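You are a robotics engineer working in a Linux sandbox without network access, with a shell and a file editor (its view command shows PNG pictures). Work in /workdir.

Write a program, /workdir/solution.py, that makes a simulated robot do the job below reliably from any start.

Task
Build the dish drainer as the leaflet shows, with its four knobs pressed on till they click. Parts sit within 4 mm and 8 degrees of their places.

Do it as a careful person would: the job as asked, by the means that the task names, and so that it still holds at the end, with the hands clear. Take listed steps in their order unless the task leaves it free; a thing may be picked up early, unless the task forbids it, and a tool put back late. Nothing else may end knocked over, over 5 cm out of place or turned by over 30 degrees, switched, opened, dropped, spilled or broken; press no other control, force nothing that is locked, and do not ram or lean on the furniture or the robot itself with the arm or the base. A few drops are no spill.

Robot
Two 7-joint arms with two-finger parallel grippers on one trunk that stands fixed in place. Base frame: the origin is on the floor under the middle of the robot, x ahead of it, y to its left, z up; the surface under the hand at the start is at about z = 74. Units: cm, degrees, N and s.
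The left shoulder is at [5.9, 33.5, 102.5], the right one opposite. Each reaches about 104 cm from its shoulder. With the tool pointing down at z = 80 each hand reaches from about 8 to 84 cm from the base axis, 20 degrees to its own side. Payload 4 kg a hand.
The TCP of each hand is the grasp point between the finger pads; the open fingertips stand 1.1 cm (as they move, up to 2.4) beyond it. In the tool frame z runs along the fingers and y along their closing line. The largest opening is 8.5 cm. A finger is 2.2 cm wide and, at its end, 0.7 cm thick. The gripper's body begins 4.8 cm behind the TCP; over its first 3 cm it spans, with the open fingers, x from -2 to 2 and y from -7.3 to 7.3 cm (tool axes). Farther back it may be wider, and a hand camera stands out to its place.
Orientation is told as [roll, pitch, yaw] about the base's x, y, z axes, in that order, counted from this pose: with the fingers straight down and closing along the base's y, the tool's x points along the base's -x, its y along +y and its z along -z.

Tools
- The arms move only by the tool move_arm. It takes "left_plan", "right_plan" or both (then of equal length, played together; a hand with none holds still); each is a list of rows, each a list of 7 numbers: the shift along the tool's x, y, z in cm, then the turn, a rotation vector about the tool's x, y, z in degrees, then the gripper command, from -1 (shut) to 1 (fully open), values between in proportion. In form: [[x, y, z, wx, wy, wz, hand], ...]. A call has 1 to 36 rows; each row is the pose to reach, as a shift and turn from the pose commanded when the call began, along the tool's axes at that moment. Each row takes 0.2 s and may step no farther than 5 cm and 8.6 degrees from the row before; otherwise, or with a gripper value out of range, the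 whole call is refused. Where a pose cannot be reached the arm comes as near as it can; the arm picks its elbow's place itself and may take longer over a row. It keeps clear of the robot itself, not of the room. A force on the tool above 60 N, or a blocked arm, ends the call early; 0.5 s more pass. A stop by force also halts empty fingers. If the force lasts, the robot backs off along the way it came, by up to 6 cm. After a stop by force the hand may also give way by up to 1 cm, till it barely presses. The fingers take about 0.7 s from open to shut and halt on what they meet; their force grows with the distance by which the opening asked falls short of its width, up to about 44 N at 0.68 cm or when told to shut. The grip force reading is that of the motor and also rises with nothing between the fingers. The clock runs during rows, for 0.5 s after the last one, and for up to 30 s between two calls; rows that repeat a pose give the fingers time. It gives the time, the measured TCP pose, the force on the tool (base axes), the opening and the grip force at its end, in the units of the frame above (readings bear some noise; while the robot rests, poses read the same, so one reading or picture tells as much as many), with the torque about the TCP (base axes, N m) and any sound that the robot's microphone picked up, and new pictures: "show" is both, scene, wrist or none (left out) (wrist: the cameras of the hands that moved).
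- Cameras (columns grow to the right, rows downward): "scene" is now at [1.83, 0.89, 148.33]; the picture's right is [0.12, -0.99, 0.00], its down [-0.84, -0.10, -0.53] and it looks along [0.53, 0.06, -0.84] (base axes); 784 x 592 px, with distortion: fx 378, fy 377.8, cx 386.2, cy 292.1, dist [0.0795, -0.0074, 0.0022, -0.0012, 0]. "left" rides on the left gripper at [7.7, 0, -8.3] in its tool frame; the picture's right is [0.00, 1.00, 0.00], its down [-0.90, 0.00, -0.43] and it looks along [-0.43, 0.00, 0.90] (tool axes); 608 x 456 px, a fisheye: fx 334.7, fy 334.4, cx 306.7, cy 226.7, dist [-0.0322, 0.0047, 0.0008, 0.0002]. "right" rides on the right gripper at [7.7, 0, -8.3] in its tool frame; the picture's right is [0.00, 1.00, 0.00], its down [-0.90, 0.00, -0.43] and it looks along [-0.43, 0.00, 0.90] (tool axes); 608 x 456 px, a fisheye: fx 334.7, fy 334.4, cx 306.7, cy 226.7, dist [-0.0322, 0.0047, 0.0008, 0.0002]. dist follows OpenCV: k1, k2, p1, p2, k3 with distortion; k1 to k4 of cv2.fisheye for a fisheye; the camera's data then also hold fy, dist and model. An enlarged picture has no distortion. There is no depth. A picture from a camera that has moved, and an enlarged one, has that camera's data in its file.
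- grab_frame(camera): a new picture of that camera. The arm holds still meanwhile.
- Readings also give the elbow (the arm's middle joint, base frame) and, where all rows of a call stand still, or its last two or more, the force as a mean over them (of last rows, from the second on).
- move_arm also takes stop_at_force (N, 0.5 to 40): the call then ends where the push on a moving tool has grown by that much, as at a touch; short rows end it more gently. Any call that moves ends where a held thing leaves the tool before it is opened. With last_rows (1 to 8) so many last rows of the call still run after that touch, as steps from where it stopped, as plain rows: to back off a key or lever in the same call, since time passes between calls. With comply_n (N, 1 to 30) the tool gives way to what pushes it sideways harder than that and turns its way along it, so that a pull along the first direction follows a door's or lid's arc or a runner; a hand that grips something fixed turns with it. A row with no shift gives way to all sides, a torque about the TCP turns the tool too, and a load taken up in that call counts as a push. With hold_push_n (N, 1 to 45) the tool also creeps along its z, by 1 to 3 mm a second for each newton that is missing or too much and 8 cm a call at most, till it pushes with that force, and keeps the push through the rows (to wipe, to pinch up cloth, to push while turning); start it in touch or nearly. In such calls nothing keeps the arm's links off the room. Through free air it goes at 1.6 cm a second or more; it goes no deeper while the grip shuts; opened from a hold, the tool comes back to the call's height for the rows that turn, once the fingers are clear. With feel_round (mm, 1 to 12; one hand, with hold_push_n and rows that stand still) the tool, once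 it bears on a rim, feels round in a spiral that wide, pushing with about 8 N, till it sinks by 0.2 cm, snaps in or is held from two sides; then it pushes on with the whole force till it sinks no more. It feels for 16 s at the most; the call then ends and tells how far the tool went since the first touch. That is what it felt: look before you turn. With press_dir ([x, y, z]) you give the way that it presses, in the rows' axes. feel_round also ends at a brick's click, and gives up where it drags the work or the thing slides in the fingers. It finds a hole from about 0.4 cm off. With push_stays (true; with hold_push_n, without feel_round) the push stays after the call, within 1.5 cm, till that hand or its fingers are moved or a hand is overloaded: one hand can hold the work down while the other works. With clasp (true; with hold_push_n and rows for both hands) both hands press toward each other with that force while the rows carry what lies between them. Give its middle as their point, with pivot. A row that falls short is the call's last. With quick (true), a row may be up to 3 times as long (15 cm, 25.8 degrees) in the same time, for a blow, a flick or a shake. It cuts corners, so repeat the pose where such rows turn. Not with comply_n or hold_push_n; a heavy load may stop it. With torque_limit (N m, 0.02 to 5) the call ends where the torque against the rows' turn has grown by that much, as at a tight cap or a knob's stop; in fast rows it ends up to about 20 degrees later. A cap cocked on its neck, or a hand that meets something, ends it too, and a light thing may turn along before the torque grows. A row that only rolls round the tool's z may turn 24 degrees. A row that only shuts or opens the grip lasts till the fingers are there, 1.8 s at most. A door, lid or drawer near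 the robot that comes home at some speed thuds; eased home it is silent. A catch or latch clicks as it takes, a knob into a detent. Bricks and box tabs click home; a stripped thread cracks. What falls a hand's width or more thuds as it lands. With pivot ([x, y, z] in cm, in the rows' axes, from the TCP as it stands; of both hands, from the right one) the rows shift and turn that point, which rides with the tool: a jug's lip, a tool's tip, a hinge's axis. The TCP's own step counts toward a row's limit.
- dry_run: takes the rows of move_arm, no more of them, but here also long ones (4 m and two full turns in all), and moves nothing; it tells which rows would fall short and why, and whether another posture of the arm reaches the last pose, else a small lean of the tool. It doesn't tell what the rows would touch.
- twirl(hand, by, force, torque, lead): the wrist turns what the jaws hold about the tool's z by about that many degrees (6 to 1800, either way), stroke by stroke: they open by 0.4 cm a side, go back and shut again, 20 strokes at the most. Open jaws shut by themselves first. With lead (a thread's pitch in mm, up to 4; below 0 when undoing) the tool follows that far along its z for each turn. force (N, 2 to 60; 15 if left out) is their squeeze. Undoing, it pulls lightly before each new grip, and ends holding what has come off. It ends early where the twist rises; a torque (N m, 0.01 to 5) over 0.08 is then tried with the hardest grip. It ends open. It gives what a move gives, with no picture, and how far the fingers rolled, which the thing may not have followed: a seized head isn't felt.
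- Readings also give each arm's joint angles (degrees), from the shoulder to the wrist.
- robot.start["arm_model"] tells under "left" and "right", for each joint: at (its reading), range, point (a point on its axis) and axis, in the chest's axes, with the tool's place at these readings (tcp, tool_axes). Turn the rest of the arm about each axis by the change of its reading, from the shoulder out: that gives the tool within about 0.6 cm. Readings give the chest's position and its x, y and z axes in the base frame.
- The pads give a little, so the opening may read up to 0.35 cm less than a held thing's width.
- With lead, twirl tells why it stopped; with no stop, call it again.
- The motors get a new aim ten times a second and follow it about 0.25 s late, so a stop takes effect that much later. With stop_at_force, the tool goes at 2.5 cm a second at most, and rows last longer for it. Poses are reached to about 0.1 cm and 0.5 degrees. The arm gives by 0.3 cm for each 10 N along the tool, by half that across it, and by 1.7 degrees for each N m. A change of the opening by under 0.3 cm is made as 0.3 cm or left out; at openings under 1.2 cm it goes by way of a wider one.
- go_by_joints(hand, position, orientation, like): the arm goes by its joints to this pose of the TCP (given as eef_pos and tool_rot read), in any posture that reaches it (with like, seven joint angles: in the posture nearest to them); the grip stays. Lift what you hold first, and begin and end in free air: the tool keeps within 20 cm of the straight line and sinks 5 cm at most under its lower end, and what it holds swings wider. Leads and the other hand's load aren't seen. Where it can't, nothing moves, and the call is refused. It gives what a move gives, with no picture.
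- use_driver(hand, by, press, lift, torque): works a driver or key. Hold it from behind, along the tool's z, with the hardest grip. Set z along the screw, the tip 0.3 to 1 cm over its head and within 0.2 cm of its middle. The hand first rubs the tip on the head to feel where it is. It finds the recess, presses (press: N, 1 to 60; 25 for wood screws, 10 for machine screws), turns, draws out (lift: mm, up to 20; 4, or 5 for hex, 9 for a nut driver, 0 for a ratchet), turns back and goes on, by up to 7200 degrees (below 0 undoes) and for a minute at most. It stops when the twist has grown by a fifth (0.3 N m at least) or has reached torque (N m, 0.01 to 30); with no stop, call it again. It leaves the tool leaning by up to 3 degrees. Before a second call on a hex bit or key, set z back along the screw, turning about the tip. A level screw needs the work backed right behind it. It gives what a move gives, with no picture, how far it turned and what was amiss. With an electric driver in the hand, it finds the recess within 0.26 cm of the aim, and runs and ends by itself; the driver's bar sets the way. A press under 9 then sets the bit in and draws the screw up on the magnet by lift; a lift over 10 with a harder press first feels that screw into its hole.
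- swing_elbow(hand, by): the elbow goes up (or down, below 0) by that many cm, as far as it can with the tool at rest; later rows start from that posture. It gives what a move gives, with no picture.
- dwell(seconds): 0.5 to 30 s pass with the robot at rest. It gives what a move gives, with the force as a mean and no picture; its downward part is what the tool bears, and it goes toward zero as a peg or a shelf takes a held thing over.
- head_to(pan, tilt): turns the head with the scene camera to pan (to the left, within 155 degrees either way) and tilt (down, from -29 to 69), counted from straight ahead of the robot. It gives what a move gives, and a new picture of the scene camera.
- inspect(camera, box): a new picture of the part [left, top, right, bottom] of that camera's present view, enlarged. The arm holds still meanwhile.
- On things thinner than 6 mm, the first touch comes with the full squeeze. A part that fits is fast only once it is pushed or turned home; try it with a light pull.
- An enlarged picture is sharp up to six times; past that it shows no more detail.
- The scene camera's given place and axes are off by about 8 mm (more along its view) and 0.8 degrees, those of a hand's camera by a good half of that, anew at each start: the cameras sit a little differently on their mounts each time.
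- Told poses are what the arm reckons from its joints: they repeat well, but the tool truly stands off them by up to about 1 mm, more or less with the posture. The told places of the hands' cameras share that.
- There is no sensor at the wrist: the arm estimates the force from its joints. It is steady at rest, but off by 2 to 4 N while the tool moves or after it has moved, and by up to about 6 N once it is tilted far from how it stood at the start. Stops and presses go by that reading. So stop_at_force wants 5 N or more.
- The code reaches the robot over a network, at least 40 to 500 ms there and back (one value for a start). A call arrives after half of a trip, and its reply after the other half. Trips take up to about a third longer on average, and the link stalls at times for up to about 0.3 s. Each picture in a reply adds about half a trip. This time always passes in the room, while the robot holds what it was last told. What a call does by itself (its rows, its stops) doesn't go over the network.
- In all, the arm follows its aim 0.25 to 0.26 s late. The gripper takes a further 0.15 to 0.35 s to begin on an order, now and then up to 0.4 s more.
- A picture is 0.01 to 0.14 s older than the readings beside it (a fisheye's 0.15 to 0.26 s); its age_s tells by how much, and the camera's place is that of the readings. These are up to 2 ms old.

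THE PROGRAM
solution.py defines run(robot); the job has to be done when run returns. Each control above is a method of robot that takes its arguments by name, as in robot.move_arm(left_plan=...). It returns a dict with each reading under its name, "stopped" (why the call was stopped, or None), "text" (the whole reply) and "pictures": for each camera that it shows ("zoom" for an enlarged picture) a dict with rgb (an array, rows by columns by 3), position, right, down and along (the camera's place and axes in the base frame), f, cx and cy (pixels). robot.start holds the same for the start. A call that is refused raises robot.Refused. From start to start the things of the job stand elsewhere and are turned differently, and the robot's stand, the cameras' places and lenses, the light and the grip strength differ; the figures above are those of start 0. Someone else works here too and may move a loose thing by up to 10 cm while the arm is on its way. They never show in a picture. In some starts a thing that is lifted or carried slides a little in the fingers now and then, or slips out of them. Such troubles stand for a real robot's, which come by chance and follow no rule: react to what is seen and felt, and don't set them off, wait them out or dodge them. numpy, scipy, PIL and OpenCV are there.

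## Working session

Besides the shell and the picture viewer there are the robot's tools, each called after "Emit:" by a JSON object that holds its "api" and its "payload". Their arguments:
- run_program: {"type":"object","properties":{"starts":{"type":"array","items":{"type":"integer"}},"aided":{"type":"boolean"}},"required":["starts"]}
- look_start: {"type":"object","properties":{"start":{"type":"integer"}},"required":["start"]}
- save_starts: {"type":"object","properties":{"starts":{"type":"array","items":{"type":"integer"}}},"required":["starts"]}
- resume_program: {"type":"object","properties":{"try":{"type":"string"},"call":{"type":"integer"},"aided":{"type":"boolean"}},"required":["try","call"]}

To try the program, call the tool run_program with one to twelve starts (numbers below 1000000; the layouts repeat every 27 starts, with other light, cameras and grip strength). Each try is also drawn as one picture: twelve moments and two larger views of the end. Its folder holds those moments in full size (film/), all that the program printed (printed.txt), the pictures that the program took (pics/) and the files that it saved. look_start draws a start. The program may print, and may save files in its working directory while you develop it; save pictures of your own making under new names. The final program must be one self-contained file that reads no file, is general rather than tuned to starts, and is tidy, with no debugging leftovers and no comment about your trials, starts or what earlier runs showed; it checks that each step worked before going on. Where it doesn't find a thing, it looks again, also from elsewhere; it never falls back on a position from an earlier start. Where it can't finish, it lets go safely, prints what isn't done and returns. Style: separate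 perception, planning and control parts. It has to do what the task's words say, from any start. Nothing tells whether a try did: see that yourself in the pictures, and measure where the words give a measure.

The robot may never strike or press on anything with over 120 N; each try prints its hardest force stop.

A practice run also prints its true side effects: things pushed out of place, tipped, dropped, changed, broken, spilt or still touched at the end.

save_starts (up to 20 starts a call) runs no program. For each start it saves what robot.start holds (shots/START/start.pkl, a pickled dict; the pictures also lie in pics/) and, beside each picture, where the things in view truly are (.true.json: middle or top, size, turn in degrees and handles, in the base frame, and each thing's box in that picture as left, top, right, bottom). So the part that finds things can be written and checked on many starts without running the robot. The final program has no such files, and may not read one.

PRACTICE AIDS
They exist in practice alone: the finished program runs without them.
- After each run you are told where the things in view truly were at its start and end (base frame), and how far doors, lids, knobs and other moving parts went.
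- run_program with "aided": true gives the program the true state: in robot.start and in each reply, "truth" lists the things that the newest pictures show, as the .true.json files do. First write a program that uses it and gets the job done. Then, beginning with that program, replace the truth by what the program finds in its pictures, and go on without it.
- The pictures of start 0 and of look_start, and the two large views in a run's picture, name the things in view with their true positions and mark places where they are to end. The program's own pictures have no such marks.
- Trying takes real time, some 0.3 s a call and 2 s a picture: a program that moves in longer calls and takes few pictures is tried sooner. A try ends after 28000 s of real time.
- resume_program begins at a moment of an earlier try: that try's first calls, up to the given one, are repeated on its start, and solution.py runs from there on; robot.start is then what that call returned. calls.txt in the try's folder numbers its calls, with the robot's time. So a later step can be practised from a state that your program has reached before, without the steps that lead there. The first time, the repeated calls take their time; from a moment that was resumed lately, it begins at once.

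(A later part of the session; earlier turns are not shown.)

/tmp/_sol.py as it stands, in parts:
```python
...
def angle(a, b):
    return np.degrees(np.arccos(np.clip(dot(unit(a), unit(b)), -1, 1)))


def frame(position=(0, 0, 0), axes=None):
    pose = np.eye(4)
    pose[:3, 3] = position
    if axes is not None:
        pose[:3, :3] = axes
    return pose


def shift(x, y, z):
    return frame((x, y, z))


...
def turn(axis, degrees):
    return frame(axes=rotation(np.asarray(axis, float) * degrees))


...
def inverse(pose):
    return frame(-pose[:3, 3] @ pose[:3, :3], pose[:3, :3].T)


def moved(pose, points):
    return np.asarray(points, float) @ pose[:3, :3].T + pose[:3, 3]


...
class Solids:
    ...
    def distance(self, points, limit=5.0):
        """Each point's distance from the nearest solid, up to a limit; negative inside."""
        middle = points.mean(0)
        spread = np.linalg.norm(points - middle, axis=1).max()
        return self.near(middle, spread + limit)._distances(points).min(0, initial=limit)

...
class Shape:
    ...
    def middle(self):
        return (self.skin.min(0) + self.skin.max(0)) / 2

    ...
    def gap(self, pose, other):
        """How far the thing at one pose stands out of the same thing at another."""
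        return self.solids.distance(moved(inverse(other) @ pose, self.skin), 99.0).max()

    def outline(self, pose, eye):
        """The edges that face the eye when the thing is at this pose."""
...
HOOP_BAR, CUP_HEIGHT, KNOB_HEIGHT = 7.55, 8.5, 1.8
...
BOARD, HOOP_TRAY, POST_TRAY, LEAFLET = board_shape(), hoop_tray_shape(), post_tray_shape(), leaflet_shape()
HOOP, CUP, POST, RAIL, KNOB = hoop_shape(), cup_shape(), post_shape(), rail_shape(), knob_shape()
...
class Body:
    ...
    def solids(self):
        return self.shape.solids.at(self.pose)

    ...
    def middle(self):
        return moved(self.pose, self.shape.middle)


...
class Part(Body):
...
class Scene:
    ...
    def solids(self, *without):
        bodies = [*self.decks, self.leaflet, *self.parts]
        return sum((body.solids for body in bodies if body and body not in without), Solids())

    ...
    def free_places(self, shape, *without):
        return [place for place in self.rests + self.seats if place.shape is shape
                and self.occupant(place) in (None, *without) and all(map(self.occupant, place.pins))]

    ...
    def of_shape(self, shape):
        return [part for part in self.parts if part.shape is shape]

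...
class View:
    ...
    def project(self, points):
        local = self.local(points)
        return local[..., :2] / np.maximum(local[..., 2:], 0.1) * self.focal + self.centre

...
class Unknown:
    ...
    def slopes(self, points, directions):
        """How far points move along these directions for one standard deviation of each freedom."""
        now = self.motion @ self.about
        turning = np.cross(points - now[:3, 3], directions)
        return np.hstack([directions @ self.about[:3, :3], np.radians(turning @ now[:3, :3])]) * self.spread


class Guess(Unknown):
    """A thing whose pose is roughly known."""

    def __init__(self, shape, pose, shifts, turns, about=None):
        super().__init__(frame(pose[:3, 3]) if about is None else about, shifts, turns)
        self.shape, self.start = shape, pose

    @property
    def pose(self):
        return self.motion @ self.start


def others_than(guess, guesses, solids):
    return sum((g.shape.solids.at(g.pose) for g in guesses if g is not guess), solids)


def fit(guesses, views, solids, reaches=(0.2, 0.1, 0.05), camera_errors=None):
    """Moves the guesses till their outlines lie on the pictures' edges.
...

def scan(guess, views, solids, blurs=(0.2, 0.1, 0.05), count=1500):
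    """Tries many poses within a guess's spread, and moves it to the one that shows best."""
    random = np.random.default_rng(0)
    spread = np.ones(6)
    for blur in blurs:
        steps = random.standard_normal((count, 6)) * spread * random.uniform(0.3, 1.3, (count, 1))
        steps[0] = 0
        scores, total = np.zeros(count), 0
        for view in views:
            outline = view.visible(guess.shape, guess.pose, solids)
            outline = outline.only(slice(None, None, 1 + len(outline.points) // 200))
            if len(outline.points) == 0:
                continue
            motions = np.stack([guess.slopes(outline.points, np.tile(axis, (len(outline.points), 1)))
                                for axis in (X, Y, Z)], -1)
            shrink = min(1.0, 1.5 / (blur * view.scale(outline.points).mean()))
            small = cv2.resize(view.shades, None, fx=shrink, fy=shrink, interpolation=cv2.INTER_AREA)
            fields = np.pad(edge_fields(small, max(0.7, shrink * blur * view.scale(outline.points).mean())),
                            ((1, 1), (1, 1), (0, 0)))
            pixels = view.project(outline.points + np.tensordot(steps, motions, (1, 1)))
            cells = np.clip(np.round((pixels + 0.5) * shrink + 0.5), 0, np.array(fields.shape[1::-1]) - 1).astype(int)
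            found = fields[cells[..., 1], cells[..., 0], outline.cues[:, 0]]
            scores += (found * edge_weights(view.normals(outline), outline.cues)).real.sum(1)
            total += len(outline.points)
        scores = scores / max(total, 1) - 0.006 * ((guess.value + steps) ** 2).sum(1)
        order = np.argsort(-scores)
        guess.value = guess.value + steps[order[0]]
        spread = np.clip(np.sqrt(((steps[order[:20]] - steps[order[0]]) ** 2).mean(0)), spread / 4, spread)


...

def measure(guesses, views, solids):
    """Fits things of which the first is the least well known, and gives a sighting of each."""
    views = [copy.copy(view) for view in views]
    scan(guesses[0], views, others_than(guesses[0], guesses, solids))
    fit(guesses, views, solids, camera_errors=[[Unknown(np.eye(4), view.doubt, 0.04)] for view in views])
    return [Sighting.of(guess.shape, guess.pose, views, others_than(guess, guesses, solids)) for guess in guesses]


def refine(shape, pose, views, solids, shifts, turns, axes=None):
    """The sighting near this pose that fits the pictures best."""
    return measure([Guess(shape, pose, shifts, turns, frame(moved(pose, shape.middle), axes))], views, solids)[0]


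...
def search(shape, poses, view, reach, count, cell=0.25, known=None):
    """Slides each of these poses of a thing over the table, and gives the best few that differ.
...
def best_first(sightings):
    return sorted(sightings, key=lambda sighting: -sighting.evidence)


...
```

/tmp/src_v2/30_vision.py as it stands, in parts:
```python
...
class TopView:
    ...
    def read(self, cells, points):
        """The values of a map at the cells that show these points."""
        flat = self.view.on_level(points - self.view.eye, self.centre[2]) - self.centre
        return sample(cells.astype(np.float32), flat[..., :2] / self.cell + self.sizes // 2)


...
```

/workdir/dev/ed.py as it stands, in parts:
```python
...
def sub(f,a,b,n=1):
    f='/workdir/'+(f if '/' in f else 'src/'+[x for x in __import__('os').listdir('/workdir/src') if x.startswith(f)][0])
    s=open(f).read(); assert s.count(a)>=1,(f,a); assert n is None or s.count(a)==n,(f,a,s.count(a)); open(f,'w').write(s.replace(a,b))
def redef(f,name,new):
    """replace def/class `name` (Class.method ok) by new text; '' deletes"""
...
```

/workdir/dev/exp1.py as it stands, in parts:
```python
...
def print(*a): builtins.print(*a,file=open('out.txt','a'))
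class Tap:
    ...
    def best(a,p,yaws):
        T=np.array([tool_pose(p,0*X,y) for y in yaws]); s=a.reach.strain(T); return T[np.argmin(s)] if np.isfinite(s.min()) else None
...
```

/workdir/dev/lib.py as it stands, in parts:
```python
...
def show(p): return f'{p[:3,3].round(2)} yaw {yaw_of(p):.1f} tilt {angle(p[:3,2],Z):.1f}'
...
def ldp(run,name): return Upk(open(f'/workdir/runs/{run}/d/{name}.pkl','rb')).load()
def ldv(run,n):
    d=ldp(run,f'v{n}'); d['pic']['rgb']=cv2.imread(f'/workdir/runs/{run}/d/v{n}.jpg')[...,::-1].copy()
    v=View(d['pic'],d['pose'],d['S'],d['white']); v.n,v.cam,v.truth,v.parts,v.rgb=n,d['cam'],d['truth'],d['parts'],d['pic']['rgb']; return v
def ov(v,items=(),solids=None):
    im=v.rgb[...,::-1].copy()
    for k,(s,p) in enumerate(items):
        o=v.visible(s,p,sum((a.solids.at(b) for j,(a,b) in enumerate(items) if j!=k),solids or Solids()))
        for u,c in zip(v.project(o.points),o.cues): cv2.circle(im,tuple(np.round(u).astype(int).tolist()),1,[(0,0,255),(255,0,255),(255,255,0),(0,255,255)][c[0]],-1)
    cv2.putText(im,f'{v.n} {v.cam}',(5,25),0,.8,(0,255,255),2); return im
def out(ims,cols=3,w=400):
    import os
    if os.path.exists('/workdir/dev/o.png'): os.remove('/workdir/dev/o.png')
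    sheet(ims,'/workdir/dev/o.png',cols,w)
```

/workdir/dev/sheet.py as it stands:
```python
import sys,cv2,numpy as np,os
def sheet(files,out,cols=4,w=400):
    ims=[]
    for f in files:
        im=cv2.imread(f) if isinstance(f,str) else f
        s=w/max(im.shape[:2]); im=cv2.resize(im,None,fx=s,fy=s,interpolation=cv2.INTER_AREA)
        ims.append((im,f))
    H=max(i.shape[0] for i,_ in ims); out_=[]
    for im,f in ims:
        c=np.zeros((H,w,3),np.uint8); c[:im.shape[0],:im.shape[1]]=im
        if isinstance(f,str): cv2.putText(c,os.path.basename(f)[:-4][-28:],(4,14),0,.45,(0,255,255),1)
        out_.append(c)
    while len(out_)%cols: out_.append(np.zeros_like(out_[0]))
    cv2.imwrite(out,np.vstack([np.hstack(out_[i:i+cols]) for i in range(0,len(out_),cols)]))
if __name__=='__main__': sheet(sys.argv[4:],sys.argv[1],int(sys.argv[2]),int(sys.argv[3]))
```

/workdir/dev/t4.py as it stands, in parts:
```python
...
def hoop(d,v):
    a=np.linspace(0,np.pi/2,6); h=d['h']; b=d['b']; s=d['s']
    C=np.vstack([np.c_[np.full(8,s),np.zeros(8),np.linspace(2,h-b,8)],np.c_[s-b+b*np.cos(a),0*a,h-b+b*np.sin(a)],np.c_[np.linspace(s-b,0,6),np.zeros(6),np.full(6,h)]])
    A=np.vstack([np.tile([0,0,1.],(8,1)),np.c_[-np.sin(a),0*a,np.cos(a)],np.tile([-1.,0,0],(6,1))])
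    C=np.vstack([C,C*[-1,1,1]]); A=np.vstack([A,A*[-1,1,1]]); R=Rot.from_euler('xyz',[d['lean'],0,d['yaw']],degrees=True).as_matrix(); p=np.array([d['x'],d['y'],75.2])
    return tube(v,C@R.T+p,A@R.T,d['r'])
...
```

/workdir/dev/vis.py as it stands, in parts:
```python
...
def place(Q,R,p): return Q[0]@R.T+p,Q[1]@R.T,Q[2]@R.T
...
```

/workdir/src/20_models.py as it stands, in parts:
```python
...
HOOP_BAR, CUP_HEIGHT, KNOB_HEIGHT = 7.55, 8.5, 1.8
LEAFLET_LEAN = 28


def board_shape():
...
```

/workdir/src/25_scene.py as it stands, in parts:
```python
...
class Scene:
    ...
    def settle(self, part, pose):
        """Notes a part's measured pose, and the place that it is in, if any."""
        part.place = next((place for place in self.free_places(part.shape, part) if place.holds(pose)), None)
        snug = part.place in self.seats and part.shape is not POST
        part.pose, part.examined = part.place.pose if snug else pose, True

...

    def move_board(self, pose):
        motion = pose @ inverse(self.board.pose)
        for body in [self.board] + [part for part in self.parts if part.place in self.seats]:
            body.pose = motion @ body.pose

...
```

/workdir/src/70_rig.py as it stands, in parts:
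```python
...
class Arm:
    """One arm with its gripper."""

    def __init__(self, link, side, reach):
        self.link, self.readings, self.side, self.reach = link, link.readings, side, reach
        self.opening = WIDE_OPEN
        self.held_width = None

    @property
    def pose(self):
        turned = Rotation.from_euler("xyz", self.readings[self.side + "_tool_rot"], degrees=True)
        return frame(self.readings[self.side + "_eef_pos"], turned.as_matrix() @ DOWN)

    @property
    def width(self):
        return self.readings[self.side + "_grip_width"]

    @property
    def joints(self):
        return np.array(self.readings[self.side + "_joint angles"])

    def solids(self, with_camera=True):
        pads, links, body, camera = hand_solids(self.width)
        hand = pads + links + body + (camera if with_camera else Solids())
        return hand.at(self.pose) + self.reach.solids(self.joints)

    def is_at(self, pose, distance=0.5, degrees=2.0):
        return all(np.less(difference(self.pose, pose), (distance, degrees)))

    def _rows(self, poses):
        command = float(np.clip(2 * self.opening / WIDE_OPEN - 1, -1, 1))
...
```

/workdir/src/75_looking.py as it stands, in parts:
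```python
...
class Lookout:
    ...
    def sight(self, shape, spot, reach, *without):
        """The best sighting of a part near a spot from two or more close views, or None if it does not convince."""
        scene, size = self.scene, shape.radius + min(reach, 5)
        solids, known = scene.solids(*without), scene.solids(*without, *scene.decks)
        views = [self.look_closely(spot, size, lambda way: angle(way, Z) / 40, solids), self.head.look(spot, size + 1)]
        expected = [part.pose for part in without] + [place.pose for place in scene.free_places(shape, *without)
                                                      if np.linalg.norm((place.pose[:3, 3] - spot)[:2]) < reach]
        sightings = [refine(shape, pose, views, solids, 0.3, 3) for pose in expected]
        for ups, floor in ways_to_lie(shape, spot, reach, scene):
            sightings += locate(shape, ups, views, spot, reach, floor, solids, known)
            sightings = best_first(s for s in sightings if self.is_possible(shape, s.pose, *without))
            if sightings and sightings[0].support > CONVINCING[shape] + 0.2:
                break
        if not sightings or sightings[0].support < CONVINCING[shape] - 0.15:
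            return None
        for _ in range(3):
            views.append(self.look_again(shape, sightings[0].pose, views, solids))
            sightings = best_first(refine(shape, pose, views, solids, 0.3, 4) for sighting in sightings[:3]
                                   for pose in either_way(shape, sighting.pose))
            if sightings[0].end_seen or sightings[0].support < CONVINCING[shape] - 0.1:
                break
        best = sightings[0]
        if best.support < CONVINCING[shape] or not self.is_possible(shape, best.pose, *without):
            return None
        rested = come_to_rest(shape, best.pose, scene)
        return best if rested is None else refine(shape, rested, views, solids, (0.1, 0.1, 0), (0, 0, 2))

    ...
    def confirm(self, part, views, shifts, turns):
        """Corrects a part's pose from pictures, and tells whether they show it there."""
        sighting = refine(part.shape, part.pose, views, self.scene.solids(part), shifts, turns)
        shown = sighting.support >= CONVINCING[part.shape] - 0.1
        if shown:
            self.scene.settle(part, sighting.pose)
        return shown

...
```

```bash
cd /workdir; cat dev/ed.py; cp -r src /tmp/src_v4; cat > /tmp/e.py <<'P'
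exec(open('/workdir/dev/ed.py').read())
sub('20','''LEAFLET_LEAN = 28
''','''LEAFLET_LEAN = 28
HOOP_SLACK = 8  # how far a hoop that has been knocked leans in its sockets
''')
redef('25','Place.holds','''    @property
    def stances(self):
        """The poses in which a part can stay in this place, the right one first."""
        leans = (0, HOOP_SLACK, -HOOP_SLACK) if self.shape is HOOP and self.holder.shape is BOARD else (0,)
        return [self.pose @ turn(X, lean) for lean in leans]

    def nearest_stance(self, pose):
        return min(self.stances, key=lambda stance: self.shape.gap(pose, stance))

    def holds(self, pose):
        """Whether a part at this pose is in this place; a knob need not be pressed home."""
        rise = (moved(pose, self.shape.middle) - moved(self.pose, self.shape.middle))[2]
        return (self.shape.gap(pose, self.nearest_stance(pose)) < 0.85 and (rise < 0.35 or self.shape is KNOB)
                and (pose[2, 2] > 0 or self.shape is RAIL))
''')
sub('25','part.place.pose if snug else pose','part.place.nearest_stance(pose) if snug else pose')
sub('25','''    def move_board(self''','''    def leaning_hoops(self):
        return [hoop for hoop in self.of_shape(HOOP)
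                if hoop.place in self.seats and angle(hoop.pose[:3, 2], Z) > HOOP_SLACK / 2]

    def move_board(self''')
sub('75','''        sighting = refine(part.shape, part.pose, views, self.scene.solids(part), shifts, turns)
''','''        stances = part.place.stances if part.place else []
        poses = [part.pose] + [pose for pose in stances if part.shape.gap(part.pose, pose) > 0.85]
        sighting = best_first(refine(part.shape, pose, views, self.scene.solids(part), shifts, turns)
                              for pose in poses)[0]
''')
sub('75','''        expected = [part.pose for part in without] + [place.pose for place in scene.free_places(shape, *without)
                                                      if np.linalg.norm((place.pose[:3, 3] - spot)[:2]) < reach]
''','''        places = [p for p in scene.free_places(shape, *without) if np.linalg.norm((p.pose[:3, 3] - spot)[:2]) < reach]
        expected = [part.pose for part in without] + [pose for place in places for pose in place.stances]
''')
P
python /tmp/e.py; for r in 115 125 130 132; do grep -n -A8 ' review' runs/020_start$r/out.txt | grep -E 'review|confirm = .* hoop' | cut -c1-60 | awk '{print $1,$2,$4,$5,$6}' | uniq -f1 -c | grep -v review | awk '{printf "%s ", $3}'; echo; done
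```

```text
import re
def sub(f,a,b,n=1):
    f='/workdir/'+(f if '/' in f else 'src/'+[x for x in __import__('os').listdir('/workdir/src') if x.startswith(f)][0])
    s=open(f).read(); assert s.count(a)>=1,(f,a); assert n is None or s.count(a)==n,(f,a,s.count(a)); open(f,'w').write(s.replace(a,b))
def redef(f,name,new):
    """replace def/class `name` (Class.method ok) by new text; '' deletes"""
    import ast
    f='/workdir/'+(f if '/' in f else 'src/'+[x for x in __import__('os').listdir('/workdir/src') if x.startswith(f)][0])
    s=open(f).read(); node=ast.parse(s)
    for p in name.split('.'): node=[n for n in node.body if getattr(n,'name',None)==p][0]
    L=s.split('\n'); a=min([node.lineno]+[d.lineno for d in node.decorator_list])-1; b=node.end_lineno
    if not new:
        while b<len(L) and not L[b].strip(): b+=1
    L[a:b]=new.strip('\n').split('\n') if new else []
    open(f,'w').write('\n'.join(L))
225 656 733 733 733 860 
135 276 411 411 411 
130 134 170 171 329 413 761 
92 93 94 290 290 842 842 
```

```bash
cd /workdir; cat > dev/lean_test.py <<'P'
exec(open('/workdir/dev/lib.py').read())
import os
for run in sys.argv[1:]:
    ns=sorted(int(re.findall(r'v(\d+)\.pkl',f)[0]) for f in glob.glob(f'/workdir/runs/{run}/d/v*.pkl'))
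    ss=sorted(int(re.findall(r's(\d+)\.pkl',f)[0]) for f in glob.glob(f'/workdir/runs/{run}/d/s*.pkl'))
    for l in open(f'/workdir/runs/{run}/out.txt'):
        if re.match(r' *\d+ +\d+ +review',l):
            n=int(l.split()[0]); m=next(k for k in ns if k>n and ldp(run,f'v{k}')['cam']=='left')
            V=[ldv(run,k) for k in (m,m+1,m+2)]
            job=ldp(run,f's{max(k for k in ss if k<=n)}'); sc=job.scene
            keep=V[0].parts
            sc.parts=[p for p in sc.parts if any(s is p.shape and np.allclose(q[:3,3],p.pose[:3,3],atol=.6) for s,q in keep)]
            res=[]
            for h in sc.of_shape(HOOP):
                if h.place in sc.seats:
                    S=[refine(HOOP,p,V,sc.solids(h),.15,1.) for p in h.place.stances]
                    T=min((t for v in V for t in v.truth if 'hoop' in t['name']),key=lambda t:np.linalg.norm(h.place.pose[:3,3]+4*Z-t['centre']))
                    res.append(f"t{T['tilt']}:"+'/'.join(f'{s.support:.2f}' for s in S)+f">{np.argmax([s.evidence for s in S])}")
            print(run[-3:],n,' '.join(res),flush=True)
P
OMP_NUM_THREADS=1 python dev/lean_test.py 020_start115 020_start125 020_start130 020_start132 019_start5 019_start20
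```

```text
115 217 t0:0.62/0.43/0.48>0 t8:0.45/0.67/0.41>1 t8:0.45/0.37/0.71>2 t0:0.65/0.52/0.46>0 t0:0.70/0.48/0.44>0
115 599 t0:0.78/0.52/0.51>0 t8:0.49/0.72/0.40>1 t8:0.48/0.39/0.72>2 t0:0.65/0.56/0.52>0 t0:0.69/0.52/0.46>0
115 647 t0:0.77/0.50/0.52>0 t8:0.47/0.74/0.45>1 t8:0.41/0.35/0.72>2 t0:0.67/0.56/0.49>0 t0:0.70/0.53/0.45>0
115 724 t0:0.77/0.54/0.51>0 t8:0.42/0.71/0.42>1 t8:0.48/0.32/0.70>2 t0:0.66/0.56/0.50>0 t0:0.70/0.39/0.45>0
115 850 t8:0.52/0.37/0.62>2 t0:0.62/0.58/0.49>0 t0:0.70/0.49/0.45>0
125 129 t0:0.74/0.53/0.54>0 t0:0.68/0.51/0.37>0
125 268 t8:0.50/0.29/0.60>2 t0:0.65/0.45/0.44>0 t0:0.63/0.39/0.45>0 t0:0.56/0.42/0.34>0 t0:0.62/0.42/0.44>0
125 403 t8:0.31/0.18/0.68>2 t0:0.53/0.47/0.37>0 t0:0.62/0.48/0.43>0 t0:0.56/0.45/0.32>0 t8:0.41/0.39/0.64>2
130 103 t0:0.62/0.44/0.38>0
130 164 t0:0.70/0.42/0.50>0 t16:0.41/0.40/0.23>0
130 321 t8:0.49/0.28/0.67>2 t0:0.67/0.51/0.45>0 t0:0.62/0.48/0.40>0 t16:0.49/0.49/0.44>0 t0:0.65/0.49/0.51>0
130 405 t8:0.46/0.29/0.70>2 t0:0.64/0.51/0.43>0 t0:0.63/0.47/0.41>0 t16:0.51/0.56/0.44>1 t0:0.64/0.51/0.51>0
130 595 t8:0.48/0.20/0.72>2 t0:0.61/0.43/0.44>0 t0:0.59/0.45/0.34>0 t17:0.44/0.48/0.34>1 t0:0.69/0.45/0.44>0
130 752 t8:0.41/0.26/0.74>2 t0:0.63/0.46/0.40>0 t0:0.59/0.46/0.33>0 t17:0.45/0.51/0.33>1 t0:0.69/0.46/0.43>0
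132 85 
132 282 t0:0.59/0.41/0.41>0 t0:0.69/0.49/0.45>0 t0:0.63/0.37/0.47>0 t0:0.63/0.46/0.44>0 t8:0.23/0.19/0.50>2
132 689 t8:0.31/0.23/0.51>2 t0:0.53/0.35/0.31>0 t0:0.50/0.32/0.33>0 t0:0.48/0.36/0.32>0 t0:0.74/0.37/0.31>0
132 833 t8:0.32/0.19/0.54>2 t0:0.58/0.46/0.38>0 t0:0.58/0.37/0.41>0 t0:0.48/0.29/0.38>0 t0:0.69/0.39/0.48>0
rt5 173 t0:0.67/0.39/0.38>0 t0:0.60/0.43/0.44>0 t0:0.59/0.44/0.40>0 t0:0.63/0.44/0.44>0
rt5 250 t8:0.48/0.27/0.61>2 t0:0.65/0.41/0.43>0 t0:0.67/0.52/0.45>0 t0:0.66/0.46/0.47>0 t0:0.69/0.48/0.36>0
rt5 341 t8:0.40/0.29/0.69>2 t0:0.69/0.43/0.41>0 t0:0.68/0.49/0.45>0 t0:0.68/0.42/0.47>0 t0:0.68/0.49/0.31>0
rt5 507 t8:0.38/0.18/0.74>2 t0:0.76/0.41/0.35>0 t0:0.70/0.42/0.42>0 t0:0.66/0.44/0.40>0 t0:0.69/0.47/0.31>0
rt5 715 t8:0.29/0.11/0.64>2 t0:0.67/0.41/0.23>0 t0:0.69/0.51/0.43>0 t0:0.67/0.45/0.43>0 t0:0.72/0.46/0.43>0
rt5 785 t8:0.49/0.18/0.72>2 t0:0.69/0.45/0.36>0 t0:0.73/0.52/0.47>0 t0:0.66/0.44/0.42>0 t0:0.70/0.45/0.37>0
t20 151 t0:0.61/0.36/0.41>0 t0:0.58/0.36/0.43>0 t0:0.55/0.39/0.44>0
t20 234 t0:0.63/0.44/0.45>0 t0:0.60/0.48/0.45>0 t6:0.41/0.44/0.60>2 t0:0.61/0.49/0.40>0 t0:0.59/0.44/0.43>0
t20 717 t0:0.74/0.47/0.44>0 t0:0.62/0.38/0.41>0 t7:0.46/0.37/0.66>2 t0:0.64/0.46/0.44>0 t0:0.58/0.42/0.36>0
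```

```bash
cd /workdir; awk '$1>=96 && $1<=152' runs/020_start130/out.txt | grep -v locate | sed -E 's/ +/ /g' | cut -c1-230; python - <<'P'
exec(open('/workdir/dev/lib.py').read())
ns=[n for n in range(136,150) if glob.glob(f'/workdir/runs/020_start130/d/v{n}.pkl')]
print(ns)
V=[ldv('020_start130',n) for n in ns]
out([ov(v) for v in V],3,450)
print([t for t in V[-1].truth if 'hoop' in t['name'] and t['tilt']>2])
P
```

```text
 99 228 take = width 0.96
 101 233 > move_arm {} [47.45, 12.28, 89.09] [0.0, 0.4, 0.5] ['stopped in row 7 (left hand): the held thing left the tool; the commanded pose is now the measured one']
 103 238 review [47.37 12.31 84.17]
 110 252 confirm = True cup [56.27 20.31 78.85] tilt 0.1 [err [ 0.47 0.11 -0.55] t0] cup [-0. -0.01 0.01 0.01 0.05 -0. ] sup 0.96 seen 0.9
 113 260 find hoop [47.37 12.31 81.47]
 114 262 sight hoop [47.37 12.31 81.47]
 123 288 sight = S([46.58 10.21 75.14] up [0.09 0.99 0.12] sup 0.71 ev 155 seen 2.5)
 126 300 carry Leg(hoop [42.96 8.54 75.63] tilt 83.0 [err [ 0.56 0.04 -0.97] t100] left grip 19 tilt 33/50 -> [51.24 -0.1 75.56] d1.4 cost 9.1)
 130 314 confirm = True hoop [42.35 8.69 75.63] tilt 83.0 [err [-0.05 0.19 -0.97] t100] hoop [-0.61 0.15 -0. 0.05 -0.02 -0.05] sup 0.47 seen 0.7
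 134 321 confirm = True hoop [42.47 8.47 75.61] tilt 83.1 [err [ 0.07 -0.03 -0.99] t100] hoop [ 0.12 -0.22 -0.02 0.18 -0.02 -0.17] sup 0.57 seen 0.7
 136 324 take = width 1.0
 141 344 measure_in_hand = hoop [51.25 0.2 82.04] tilt 8.8 [err [-0.05 -0.7 -0.26] t18] hoop [ 0.09 0.07 0.22 8.75 -0.2 -0.32] sup 0.51 seen 1.9 | board [ 0.06 -0.1 0.05 0. 0. 0.01] sup 0.75 seen 1.9
 143 351 insert = True off [-0.04 -0.1 -0.26] click False
 147 357 confirm = True hoop [51.24 -0.1 79.58] tilt 0.0 [err [-0.06 -0.7 -0.02] t16] placed hoop [-0.01 -0.03 0.08 0.67 -0.37 -0.56] sup 0.52 seen 1.6
 150 364 carry Leg(hoop [42.97 31.08 79.18] tilt 0.0 [err [ 0.07 -0.12 -0.12] t0] placed left grip 0 tilt 0/0 -> [51.21 3.1 75.56] d1.4 cost 4.7)
[139, 140, 141, 146, 147, 148, 149]
[{'name': 'plate hoop', 'centre': [51.3, 0.6, 79.6], 'size': [1.0, 10.8, 8.1], 'yaw': -89.0, 'tilt': 16, 'foot_top_z': [75.6, 83.6]}]
```

View /workdir/dev/o.png

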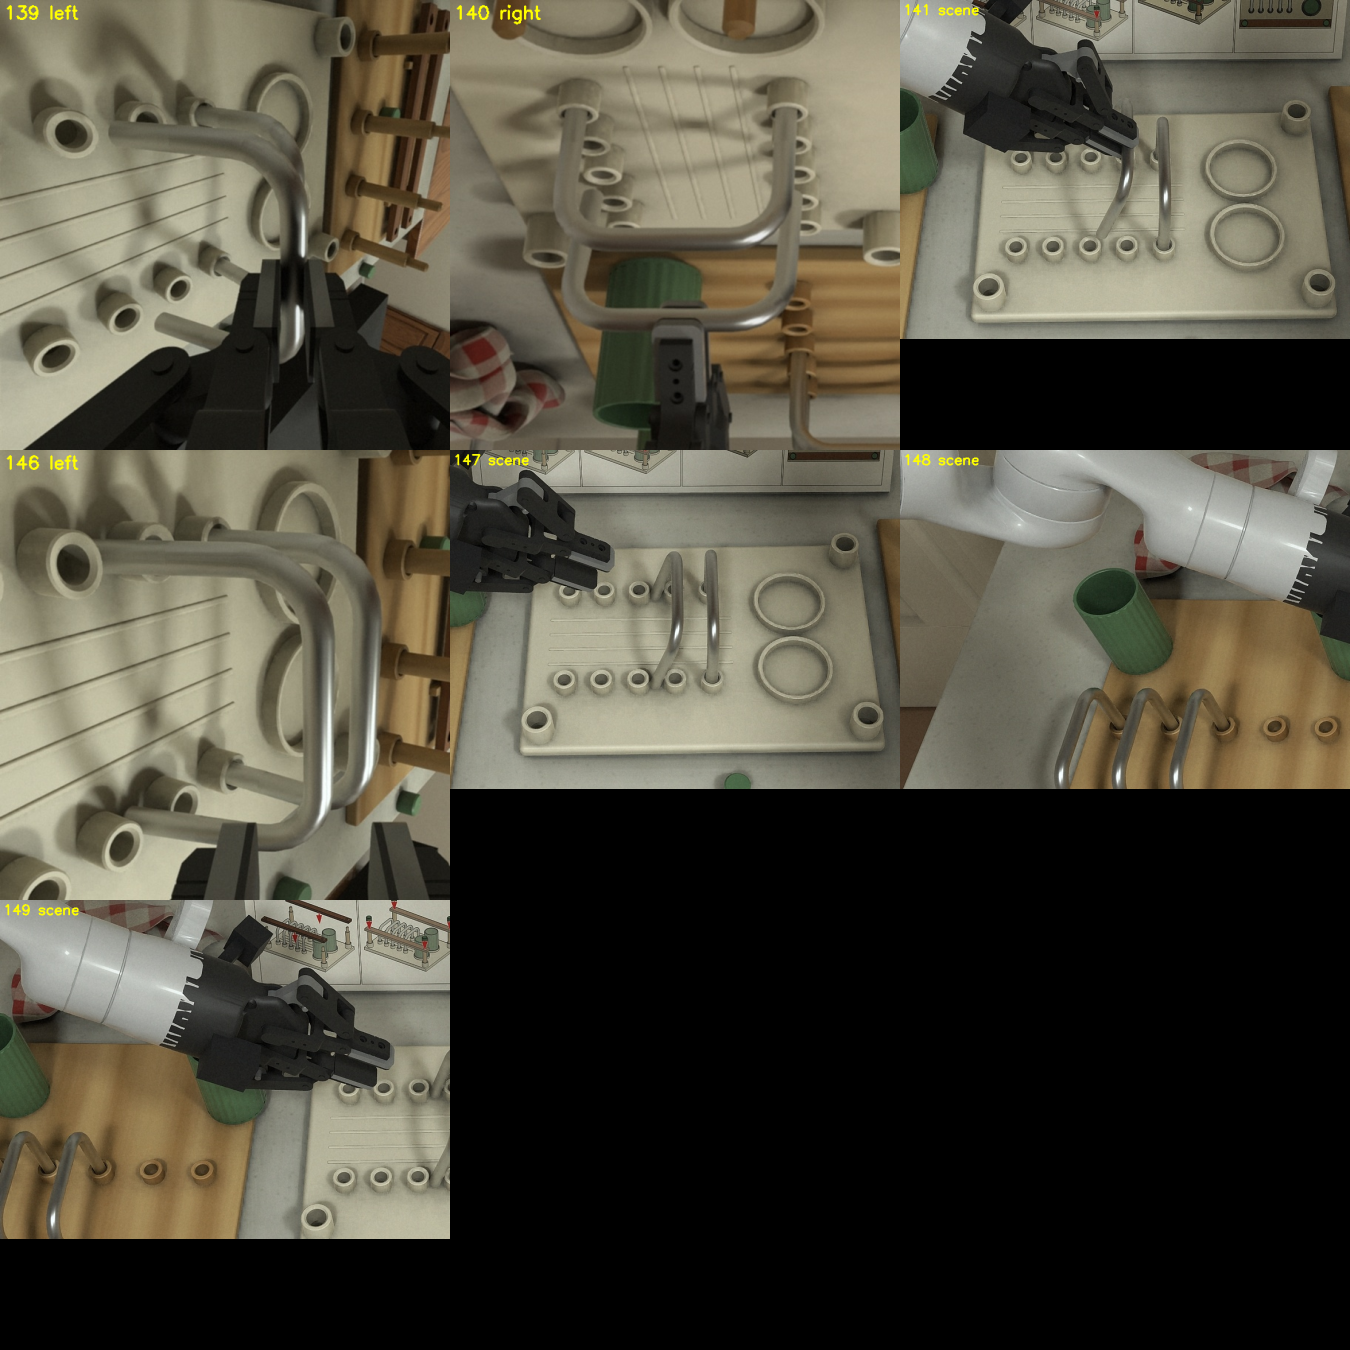

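```bash
cd /workdir; cat > dev/sup_stats.py <<'P'
import re,glob,numpy as np,collections
D=collections.defaultdict(list)
for f in sorted(glob.glob('/workdir/runs/0[12][0-9]_*/out.txt')):
    if f.split('/')[3][:3]<'018': continue
    for l in open(f):
        m=re.search(r'(confirm = True|measure_in_hand =) (\w+) \[.*?\] tilt ([\d.]+) \[err \[(.*?)\] t(\d+)\]( placed)?.*? sup ([\d.]+)',l)
        if m:
            k,sh,tilt,err,tt,pl,sup=m.groups(); e=np.linalg.norm([float(x) for x in err.split()]); dt=abs(float(tilt)-int(tt))
            if e>3: continue
            D[k[:7],sh].append((float(sup),e,min(dt,abs(180-float(tilt)-int(tt))) if sh=='rail' else dt,f.split('/')[3],l.split()[0]))
for k,v in sorted(D.items()):
    good=np.array([x[0] for x in v if x[1]<.45 and x[2]<4]); bad=[x for x in v if not(x[1]<.45 and x[2]<4)]
    print(k,len(good),np.percentile(good,[1,5,25,50]).round(2),'bad',len(bad),[(x[0],round(x[1],1),round(x[2]),x[3][:3]+'/'+x[3][9:],x[4]) for x in bad if x[2]>=4 and not(k==('confirm','hoop') and 6<=x[2]<=8)][:9])
P
python dev/sup_stats.py; cat > /tmp/t.py <<'P'
exec(open('/workdir/dev/lib.py').read())
run='020_start130'
print([l[:300] for l in open(f'runs/{run}/out.txt') if 'locate' in l and 113<int(l.split()[0])<124])
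ns=[n for n in range(114,124) if glob.glob(f'/workdir/runs/{run}/d/v{n}.pkl')]; V=[ldv(run,n) for n in ns]
sc=ldp(run,'s123').scene; h=sc.parts[-1]; print(ns,show(h.pose))
S=sc.solids(h)
piv=h.pose@shift(0,0,HOOP_BAR)
for a in (0,-8,-16,-24,8,16):
    p=piv@turn(X,a)@inverse(piv)@h.pose; s=refine(HOOP,p,V,S,.3,4); print(a,show(s.pose),round(s.support,2),round(s.evidence))
out([ov(v,[(HOOP,h.pose)],S) for v in V],3,450)
P
python /tmp/t.py
```

```text
('confirm', 'cup') 307 [0.7  0.79 0.86 0.89] bad 6 [(0.72, np.float64(0.2), 32, '019/20', '299'), (0.66, np.float64(0.1), 32, '019/20', '303')]
('confirm', 'hoop') 524 [0.57 0.62 0.69 0.74] bad 26 [(0.47, np.float64(1.0), 17, '020/130', '130'), (0.57, np.float64(1.0), 17, '020/130', '134'), (0.52, np.float64(0.7), 16, '020/130', '147'), (0.46, np.float64(0.7), 16, '020/130', '171'), (0.49, np.float64(0.7), 16, '020/130', '329'), (0.51, np.float64(0.7), 16, '020/130', '413')]
('confirm', 'knob') 252 [0.59 0.67 0.83 0.9 ] bad 7 [(0.74, np.float64(0.2), 4, '018/48', '260'), (0.57, np.float64(0.2), 4, '018/48', '280'), (0.73, np.float64(0.1), 4, '018/48', '304'), (0.45, np.float64(0.1), 4, '018/48', '308'), (0.9, np.float64(0.6), 6, '019/45', '403'), (0.88, np.float64(0.1), 4, '020/108', '738'), (0.73, np.float64(0.0), 4, '020/108', '742')]
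('confirm', 'post') 359 [0.51 0.62 0.69 0.77] bad 0 []
('confirm', 'rail') 189 [0.64 0.69 0.78 0.83] bad 0 []
('measure', 'cup') 61 [0.51 0.68 0.74 0.77] bad 0 []
('measure', 'hoop') 137 [0.66 0.68 0.73 0.75] bad 5 [(0.51, np.float64(0.7), 9, '020/130', '141'), (0.46, np.float64(1.0), 6, '020/132', '365'), (0.38, np.float64(1.0), 4, '020/132', '372'), (0.31, np.float64(1.3), 7, '020/132', '379'), (0.25, np.float64(1.3), 9, '020/132', '388')]
('measure', 'knob') 59 [0.39 0.41 0.77 0.82] bad 1 [(0.82, np.float64(0.1), 6, '018/68', '491')]
('measure', 'post') 105 [0.64 0.66 0.76 0.78] bad 0 []
('measure', 'rail') 52 [0.67 0.8  0.85 0.88] bad 0 []
[' 120   278     locate = hoop 2 views [119, 120] S([46.63 10.26 75.16] up [0.08 0.99 0.1 ] sup 0.70 ev 108 seen 1.8) S([46.04 10.99 76.14] up [ 0.1   0.99 -0.12] sup 0.55 ev 61 seen 1.7) S([49.87 13.35 71.61] up [ 0.13 -0.02  0.99] sup 0.52 ev 39 seen 1.3)\n']
[114, 119, 120, 123] [46.58 10.21 75.14] yaw -64.7 tilt 83.0
0 [46.55 10.2  75.1 ] yaw -64.6 tilt 82.9 0.68 194
-8 [46.44 10.06 74.18] yaw -64.9 tilt 75.7 0.71 176
-16 [46.23  9.84 73.16] yaw -65.1 tilt 68.6 0.7 135
-24 [45.77  9.54 72.15] yaw -65.1 tilt 59.3 0.69 124
8 [46.58 10.26 75.79] yaw -64.8 tilt 88.4 0.66 192
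16 [46.44 10.34 77.12] yaw -65.0 tilt 100.1 0.64 195
```

View /workdir/dev/o.png

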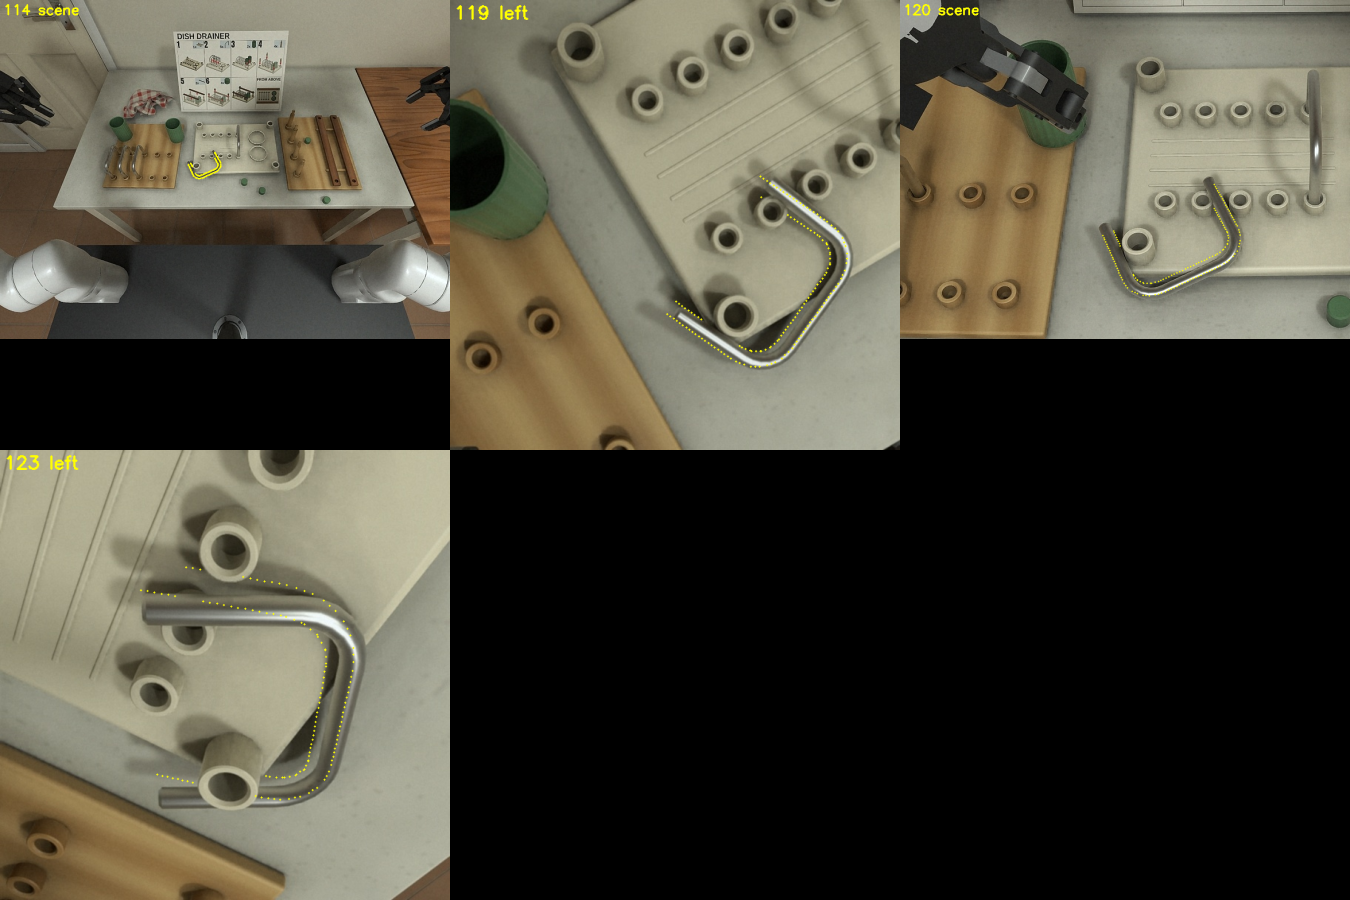

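```bash
cd /workdir; cat > /tmp/t.py <<'P'
exec(open('/workdir/dev/lib.py').read())
import os
def hoops(v): return [t for t in v.truth if 'hoop' in t['name']]
def err(p,V):
    m=moved(p,HOOP.middle); t=min((t for v in V for t in hoops(v)),key=lambda t:np.linalg.norm(m-t['centre'])); return f"e{np.linalg.norm(m-t['centre']):.1f} t{angle(p[:3,2],Z):.0f}/{t['tilt']}"
def scene(run,n,V):
    ss=[int(re.findall(r's(\d+)\.pkl',f)[0]) for f in glob.glob(f'/workdir/runs/{run}/d/s*.pkl')]
    sc=ldp(run,f's{max(k for k in ss if k<n)}').scene; sc.parts=[Part(s,p) for s,p in V[0].parts]; return sc
for run,ns,m in (('020_start130',(139,140,141),(51.25,.2,82)),('020_start132',(363,364,365),None),('020_start130',(146,147),(51.24,-.1,79.6))):
    V=[ldv(run,n) for n in ns]; sc=scene(run,ns[0],V)
    h=min(sc.of_shape(HOOP),key=lambda p:np.linalg.norm(p.middle-m)) if m else max(sc.of_shape(HOOP),key=lambda p:p.middle[2])
    piv=frame(moved(h.pose,HOOP_BAR*Z),h.pose[:3,:3]); S=sc.solids(h)
    for sh,tu in ((.2,2.5),(.4,6),(.4,10),(.5,(15,8,8)),(.6,14)):
        t0=time.time(); s=measure([Guess(HOOP,h.pose,sh,tu,piv)],V,S)[0]; print(run,ns,sh,tu,err(s.pose,V),round(s.support,2),round(s.evidence),round(time.time()-t0,1))
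P
python /tmp/t.py
```

```text
020_start130 (139, 140, 141) 0.2 2.5 e1.0 t2/18 0.37 6 0.5
020_start130 (139, 140, 141) 0.4 6 e0.7 t10/18 0.54 63 0.5
020_start130 (139, 140, 141) 0.4 10 e0.9 t7/18 0.49 47 0.4
020_start130 (139, 140, 141) 0.5 (15, 8, 8) e0.4 t17/18 0.54 64 0.4
020_start130 (139, 140, 141) 0.6 14 e0.2 t18/18 0.69 111 0.4
020_start132 (363, 364, 365) 0.2 2.5 e0.5 t2/2 0.43 13 0.4
020_start132 (363, 364, 365) 0.4 6 e1.0 t4/2 0.49 25 0.3
020_start132 (363, 364, 365) 0.4 10 e0.1 t2/2 0.44 15 0.3
020_start132 (363, 364, 365) 0.5 (15, 8, 8) e1.5 t9/2 0.52 29 0.4
020_start132 (363, 364, 365) 0.6 14 e1.2 t11/2 0.53 31 0.4
020_start130 (146, 147) 0.2 2.5 e0.9 t1/16 0.51 46 0.3
020_start130 (146, 147) 0.4 6 e0.9 t2/16 0.46 30 0.3
020_start130 (146, 147) 0.4 10 e0.5 t11/16 0.49 40 0.3
020_start130 (146, 147) 0.5 (15, 8, 8) e0.1 t15/16 0.65 94 0.3
020_start130 (146, 147) 0.6 14 e1.5 t1/16 0.5 41 0.3
```

```bash
cd /workdir; cat > /tmp/e.py <<'P'
exec(open('/workdir/dev/ed.py').read())
sub('30','''        return np.hstack([directions @ self.about[:3, :3], np.radians(turning @ now[:3, :3])]) * self.spread
''','''        return np.hstack([directions @ self.about[:3, :3], np.radians(turning @ now[:3, :3])]) * self.spread

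    def after(self, steps, points):
        """For each of several small steps, where it takes these points."""
        motions = np.stack([self.slopes(points, np.tile(axis, (len(points), 1))) for axis in (X, Y, Z)], -1)
        return points + np.tensordot(steps, motions, (1, 1))
''')
redef('30','Guess','''class Guess(Unknown):
    """A thing whose pose is roughly known; a loose one is in no socket, so it cannot overlap with other solids."""

    def __init__(self, shape, pose, shifts, turns, about=None, loose=False):
        super().__init__(frame(moved(pose, shape.middle)) if about is None else about, shifts, turns)
        self.shape, self.start, self.loose = shape, pose, loose

    @property
    def pose(self):
        return self.motion @ self.start

    def overlaps(self, steps, solids):
        """For each of several small steps, how deep the thing's skin is in the solids on average."""
        skin = self.shape.skin[::1 + len(self.shape.skin) // 60]
        gaps = solids.distance(self.after(steps, moved(self.pose, skin)).reshape(-1, 3), 0.0)
        return np.maximum(-gaps - 0.1, 0).reshape(len(steps), -1).mean(1)
''')
sub('30','''def scan(guess, views, solids, blurs=(0.2, 0.1, 0.05), count=1500):
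    """Tries many poses within a guess's spread, and moves it to the one that shows best."""
    random = np.random.default_rng(0)
    spread = np.ones(6)
''','''def scan(guess, views, solids, seed, blurs=(0.2, 0.1, 0.05), count=1500):
    """Tries many poses within a guess's spread, and moves it to the one that shows best."""
    random, spread = np.random.default_rng(seed), np.ones(6)
    if seed:
        guess.value, spread = START * random.standard_normal(6), spread * NARROW
''')
sub('30','''            motions = np.stack([guess.slopes(outline.points, np.tile(axis, (len(outline.points), 1)))
                                for axis in (X, Y, Z)], -1)
''','')
sub('30','view.project(outline.points + np.tensordot(steps, motions, (1, 1)))','view.project(guess.after(steps, outline.points))')
sub('30','''        order = np.argsort(-scores)
''','''        order = np.argsort((3 * guess.overlaps(steps, solids) if guess.loose else 0) - scores)
''')
sub('30','def measure(guesses, views, solids):','def measure(guesses, views, solids, seed=0):')
sub('30','others_than(guesses[0], guesses, solids))','others_than(guesses[0], guesses, solids), seed)')
P
python /tmp/e.py; grep -n 'Guess(' src/*.py | cut -c1-150; cat > /tmp/t.py <<'P'
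exec(open('/workdir/dev/lib.py').read())
def hoops(v): return [t for t in v.truth if 'hoop' in t['name']]
def err(p,V):
    m=moved(p,HOOP.middle); t=min((t for v in V for t in hoops(v)),key=lambda t:np.linalg.norm(m-t['centre'])); return np.linalg.norm(m-t['centre']),abs(angle(p[:3,2],Z)-t['tilt'])
def scene(run,n,V):
    ss=[int(re.findall(r's(\d+)\.pkl',f)[0]) for f in glob.glob(f'/workdir/runs/{run}/d/s*.pkl')]
    sc=ldp(run,f's{max(k for k in ss if k<n)}').scene; sc.parts=[Part(s,p) for s,p in V[0].parts]; return sc
for run,ns,m in (('020_start130',(139,140,141),(51.25,.2,82)),('020_start130',(146,147),(51.24,-.1,79.6)),('020_start130',(119,120,123),0)):
    V=[ldv(run,n) for n in ns]; sc=scene(run,ns[0],V)
    if m: h=min(sc.of_shape(HOOP),key=lambda p:np.linalg.norm(p.middle-m)); piv=frame(moved(h.pose,HOOP_BAR*Z))
    else: sc=ldp(run,'s123').scene; h=sc.parts[-1]; piv=None
    S=sc.solids(h)
    for START,NARROW in ((0,1),(.5,.7),(.8,.4)):
      for sh,tu in ((.5,10),):
        t0=time.time(); R=[measure([Guess(HOOP,h.pose,sh,tu,piv,loose=not m)],V,S,k)[0] for k in range(1,21)]
        E=[err(s.pose,V) for s in R]; b=np.argmax([s.evidence for s in R])
        print(ns,START,NARROW,'ok',sum(e<.45 and t<4 for e,t in E),'best',np.round(E[b],1),round(R[b].support,2),round(R[b].evidence),round((time.time()-t0)/20,2))
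P
python /tmp/t.py
```

```text
src/30_vision.py:132:class Guess(Unknown):
src/30_vision.py:291:    return measure([Guess(shape, pose, shifts, turns, frame(moved(pose, shape.middle), axes))], views, solids)[0]
src/40_finding.py:51:    guess, error = Guess(BOARD, board, board_shifts, (0, 0, board_turn)), Unknown(np.eye(4), camera_shifts, 0.8)
src/80_handling.py:109:        guesses = [Guess(part.shape, part.pose, (0.2, 0.03, 0.35), 2.5 if part.shape is HOOP else (0.4, 2, 0.4), pivot)]
src/80_handling.py:110:        guesses += [Guess(body.shape, body.pose, (0.12, 0.12, 0.04), (0, 0, 0.2)) for body in bodies[1:2]]
src/80_handling.py:111:        guesses += [Guess(POST, post.pose, (0.1, 0.1, 0.04), (1, 1, 0)) for post in posts]
src/80_handling.py:117:            guesses[0] = Guess(part.shape, part.pose, (0.6, 0.05, 0.6), (4 if part.shape is HOOP else 0.5, 10, 1), pivot)
(139, 140, 141) 0 1 ok 8 best [0.2 0.2] 0.7 114 0.47
(139, 140, 141) 0.5 0.7 ok 5 best [0.2 0.1] 0.7 113 0.47
(139, 140, 141) 0.8 0.4 ok 6 best [0.2 0.1] 0.7 113 0.48
(146, 147) 0 1 ok 7 best [0.1 0. ] 0.69 107 0.3
(146, 147) 0.5 0.7 ok 5 best [0.1 0. ] 0.69 107 0.32
(146, 147) 0.8 0.4 ok 4 best [0.1 0. ] 0.69 109 0.32
(119, 120, 123) 0 1 ok 0 best [1.  7.5] 0.72 169 0.7
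(119, 120, 123) 0.5 0.7 ok 0 best [ 0.7 14.1] 0.71 167 0.72
(119, 120, 123) 0.8 0.4 ok 0 best [0.6 6.2] 0.71 173 0.73
```

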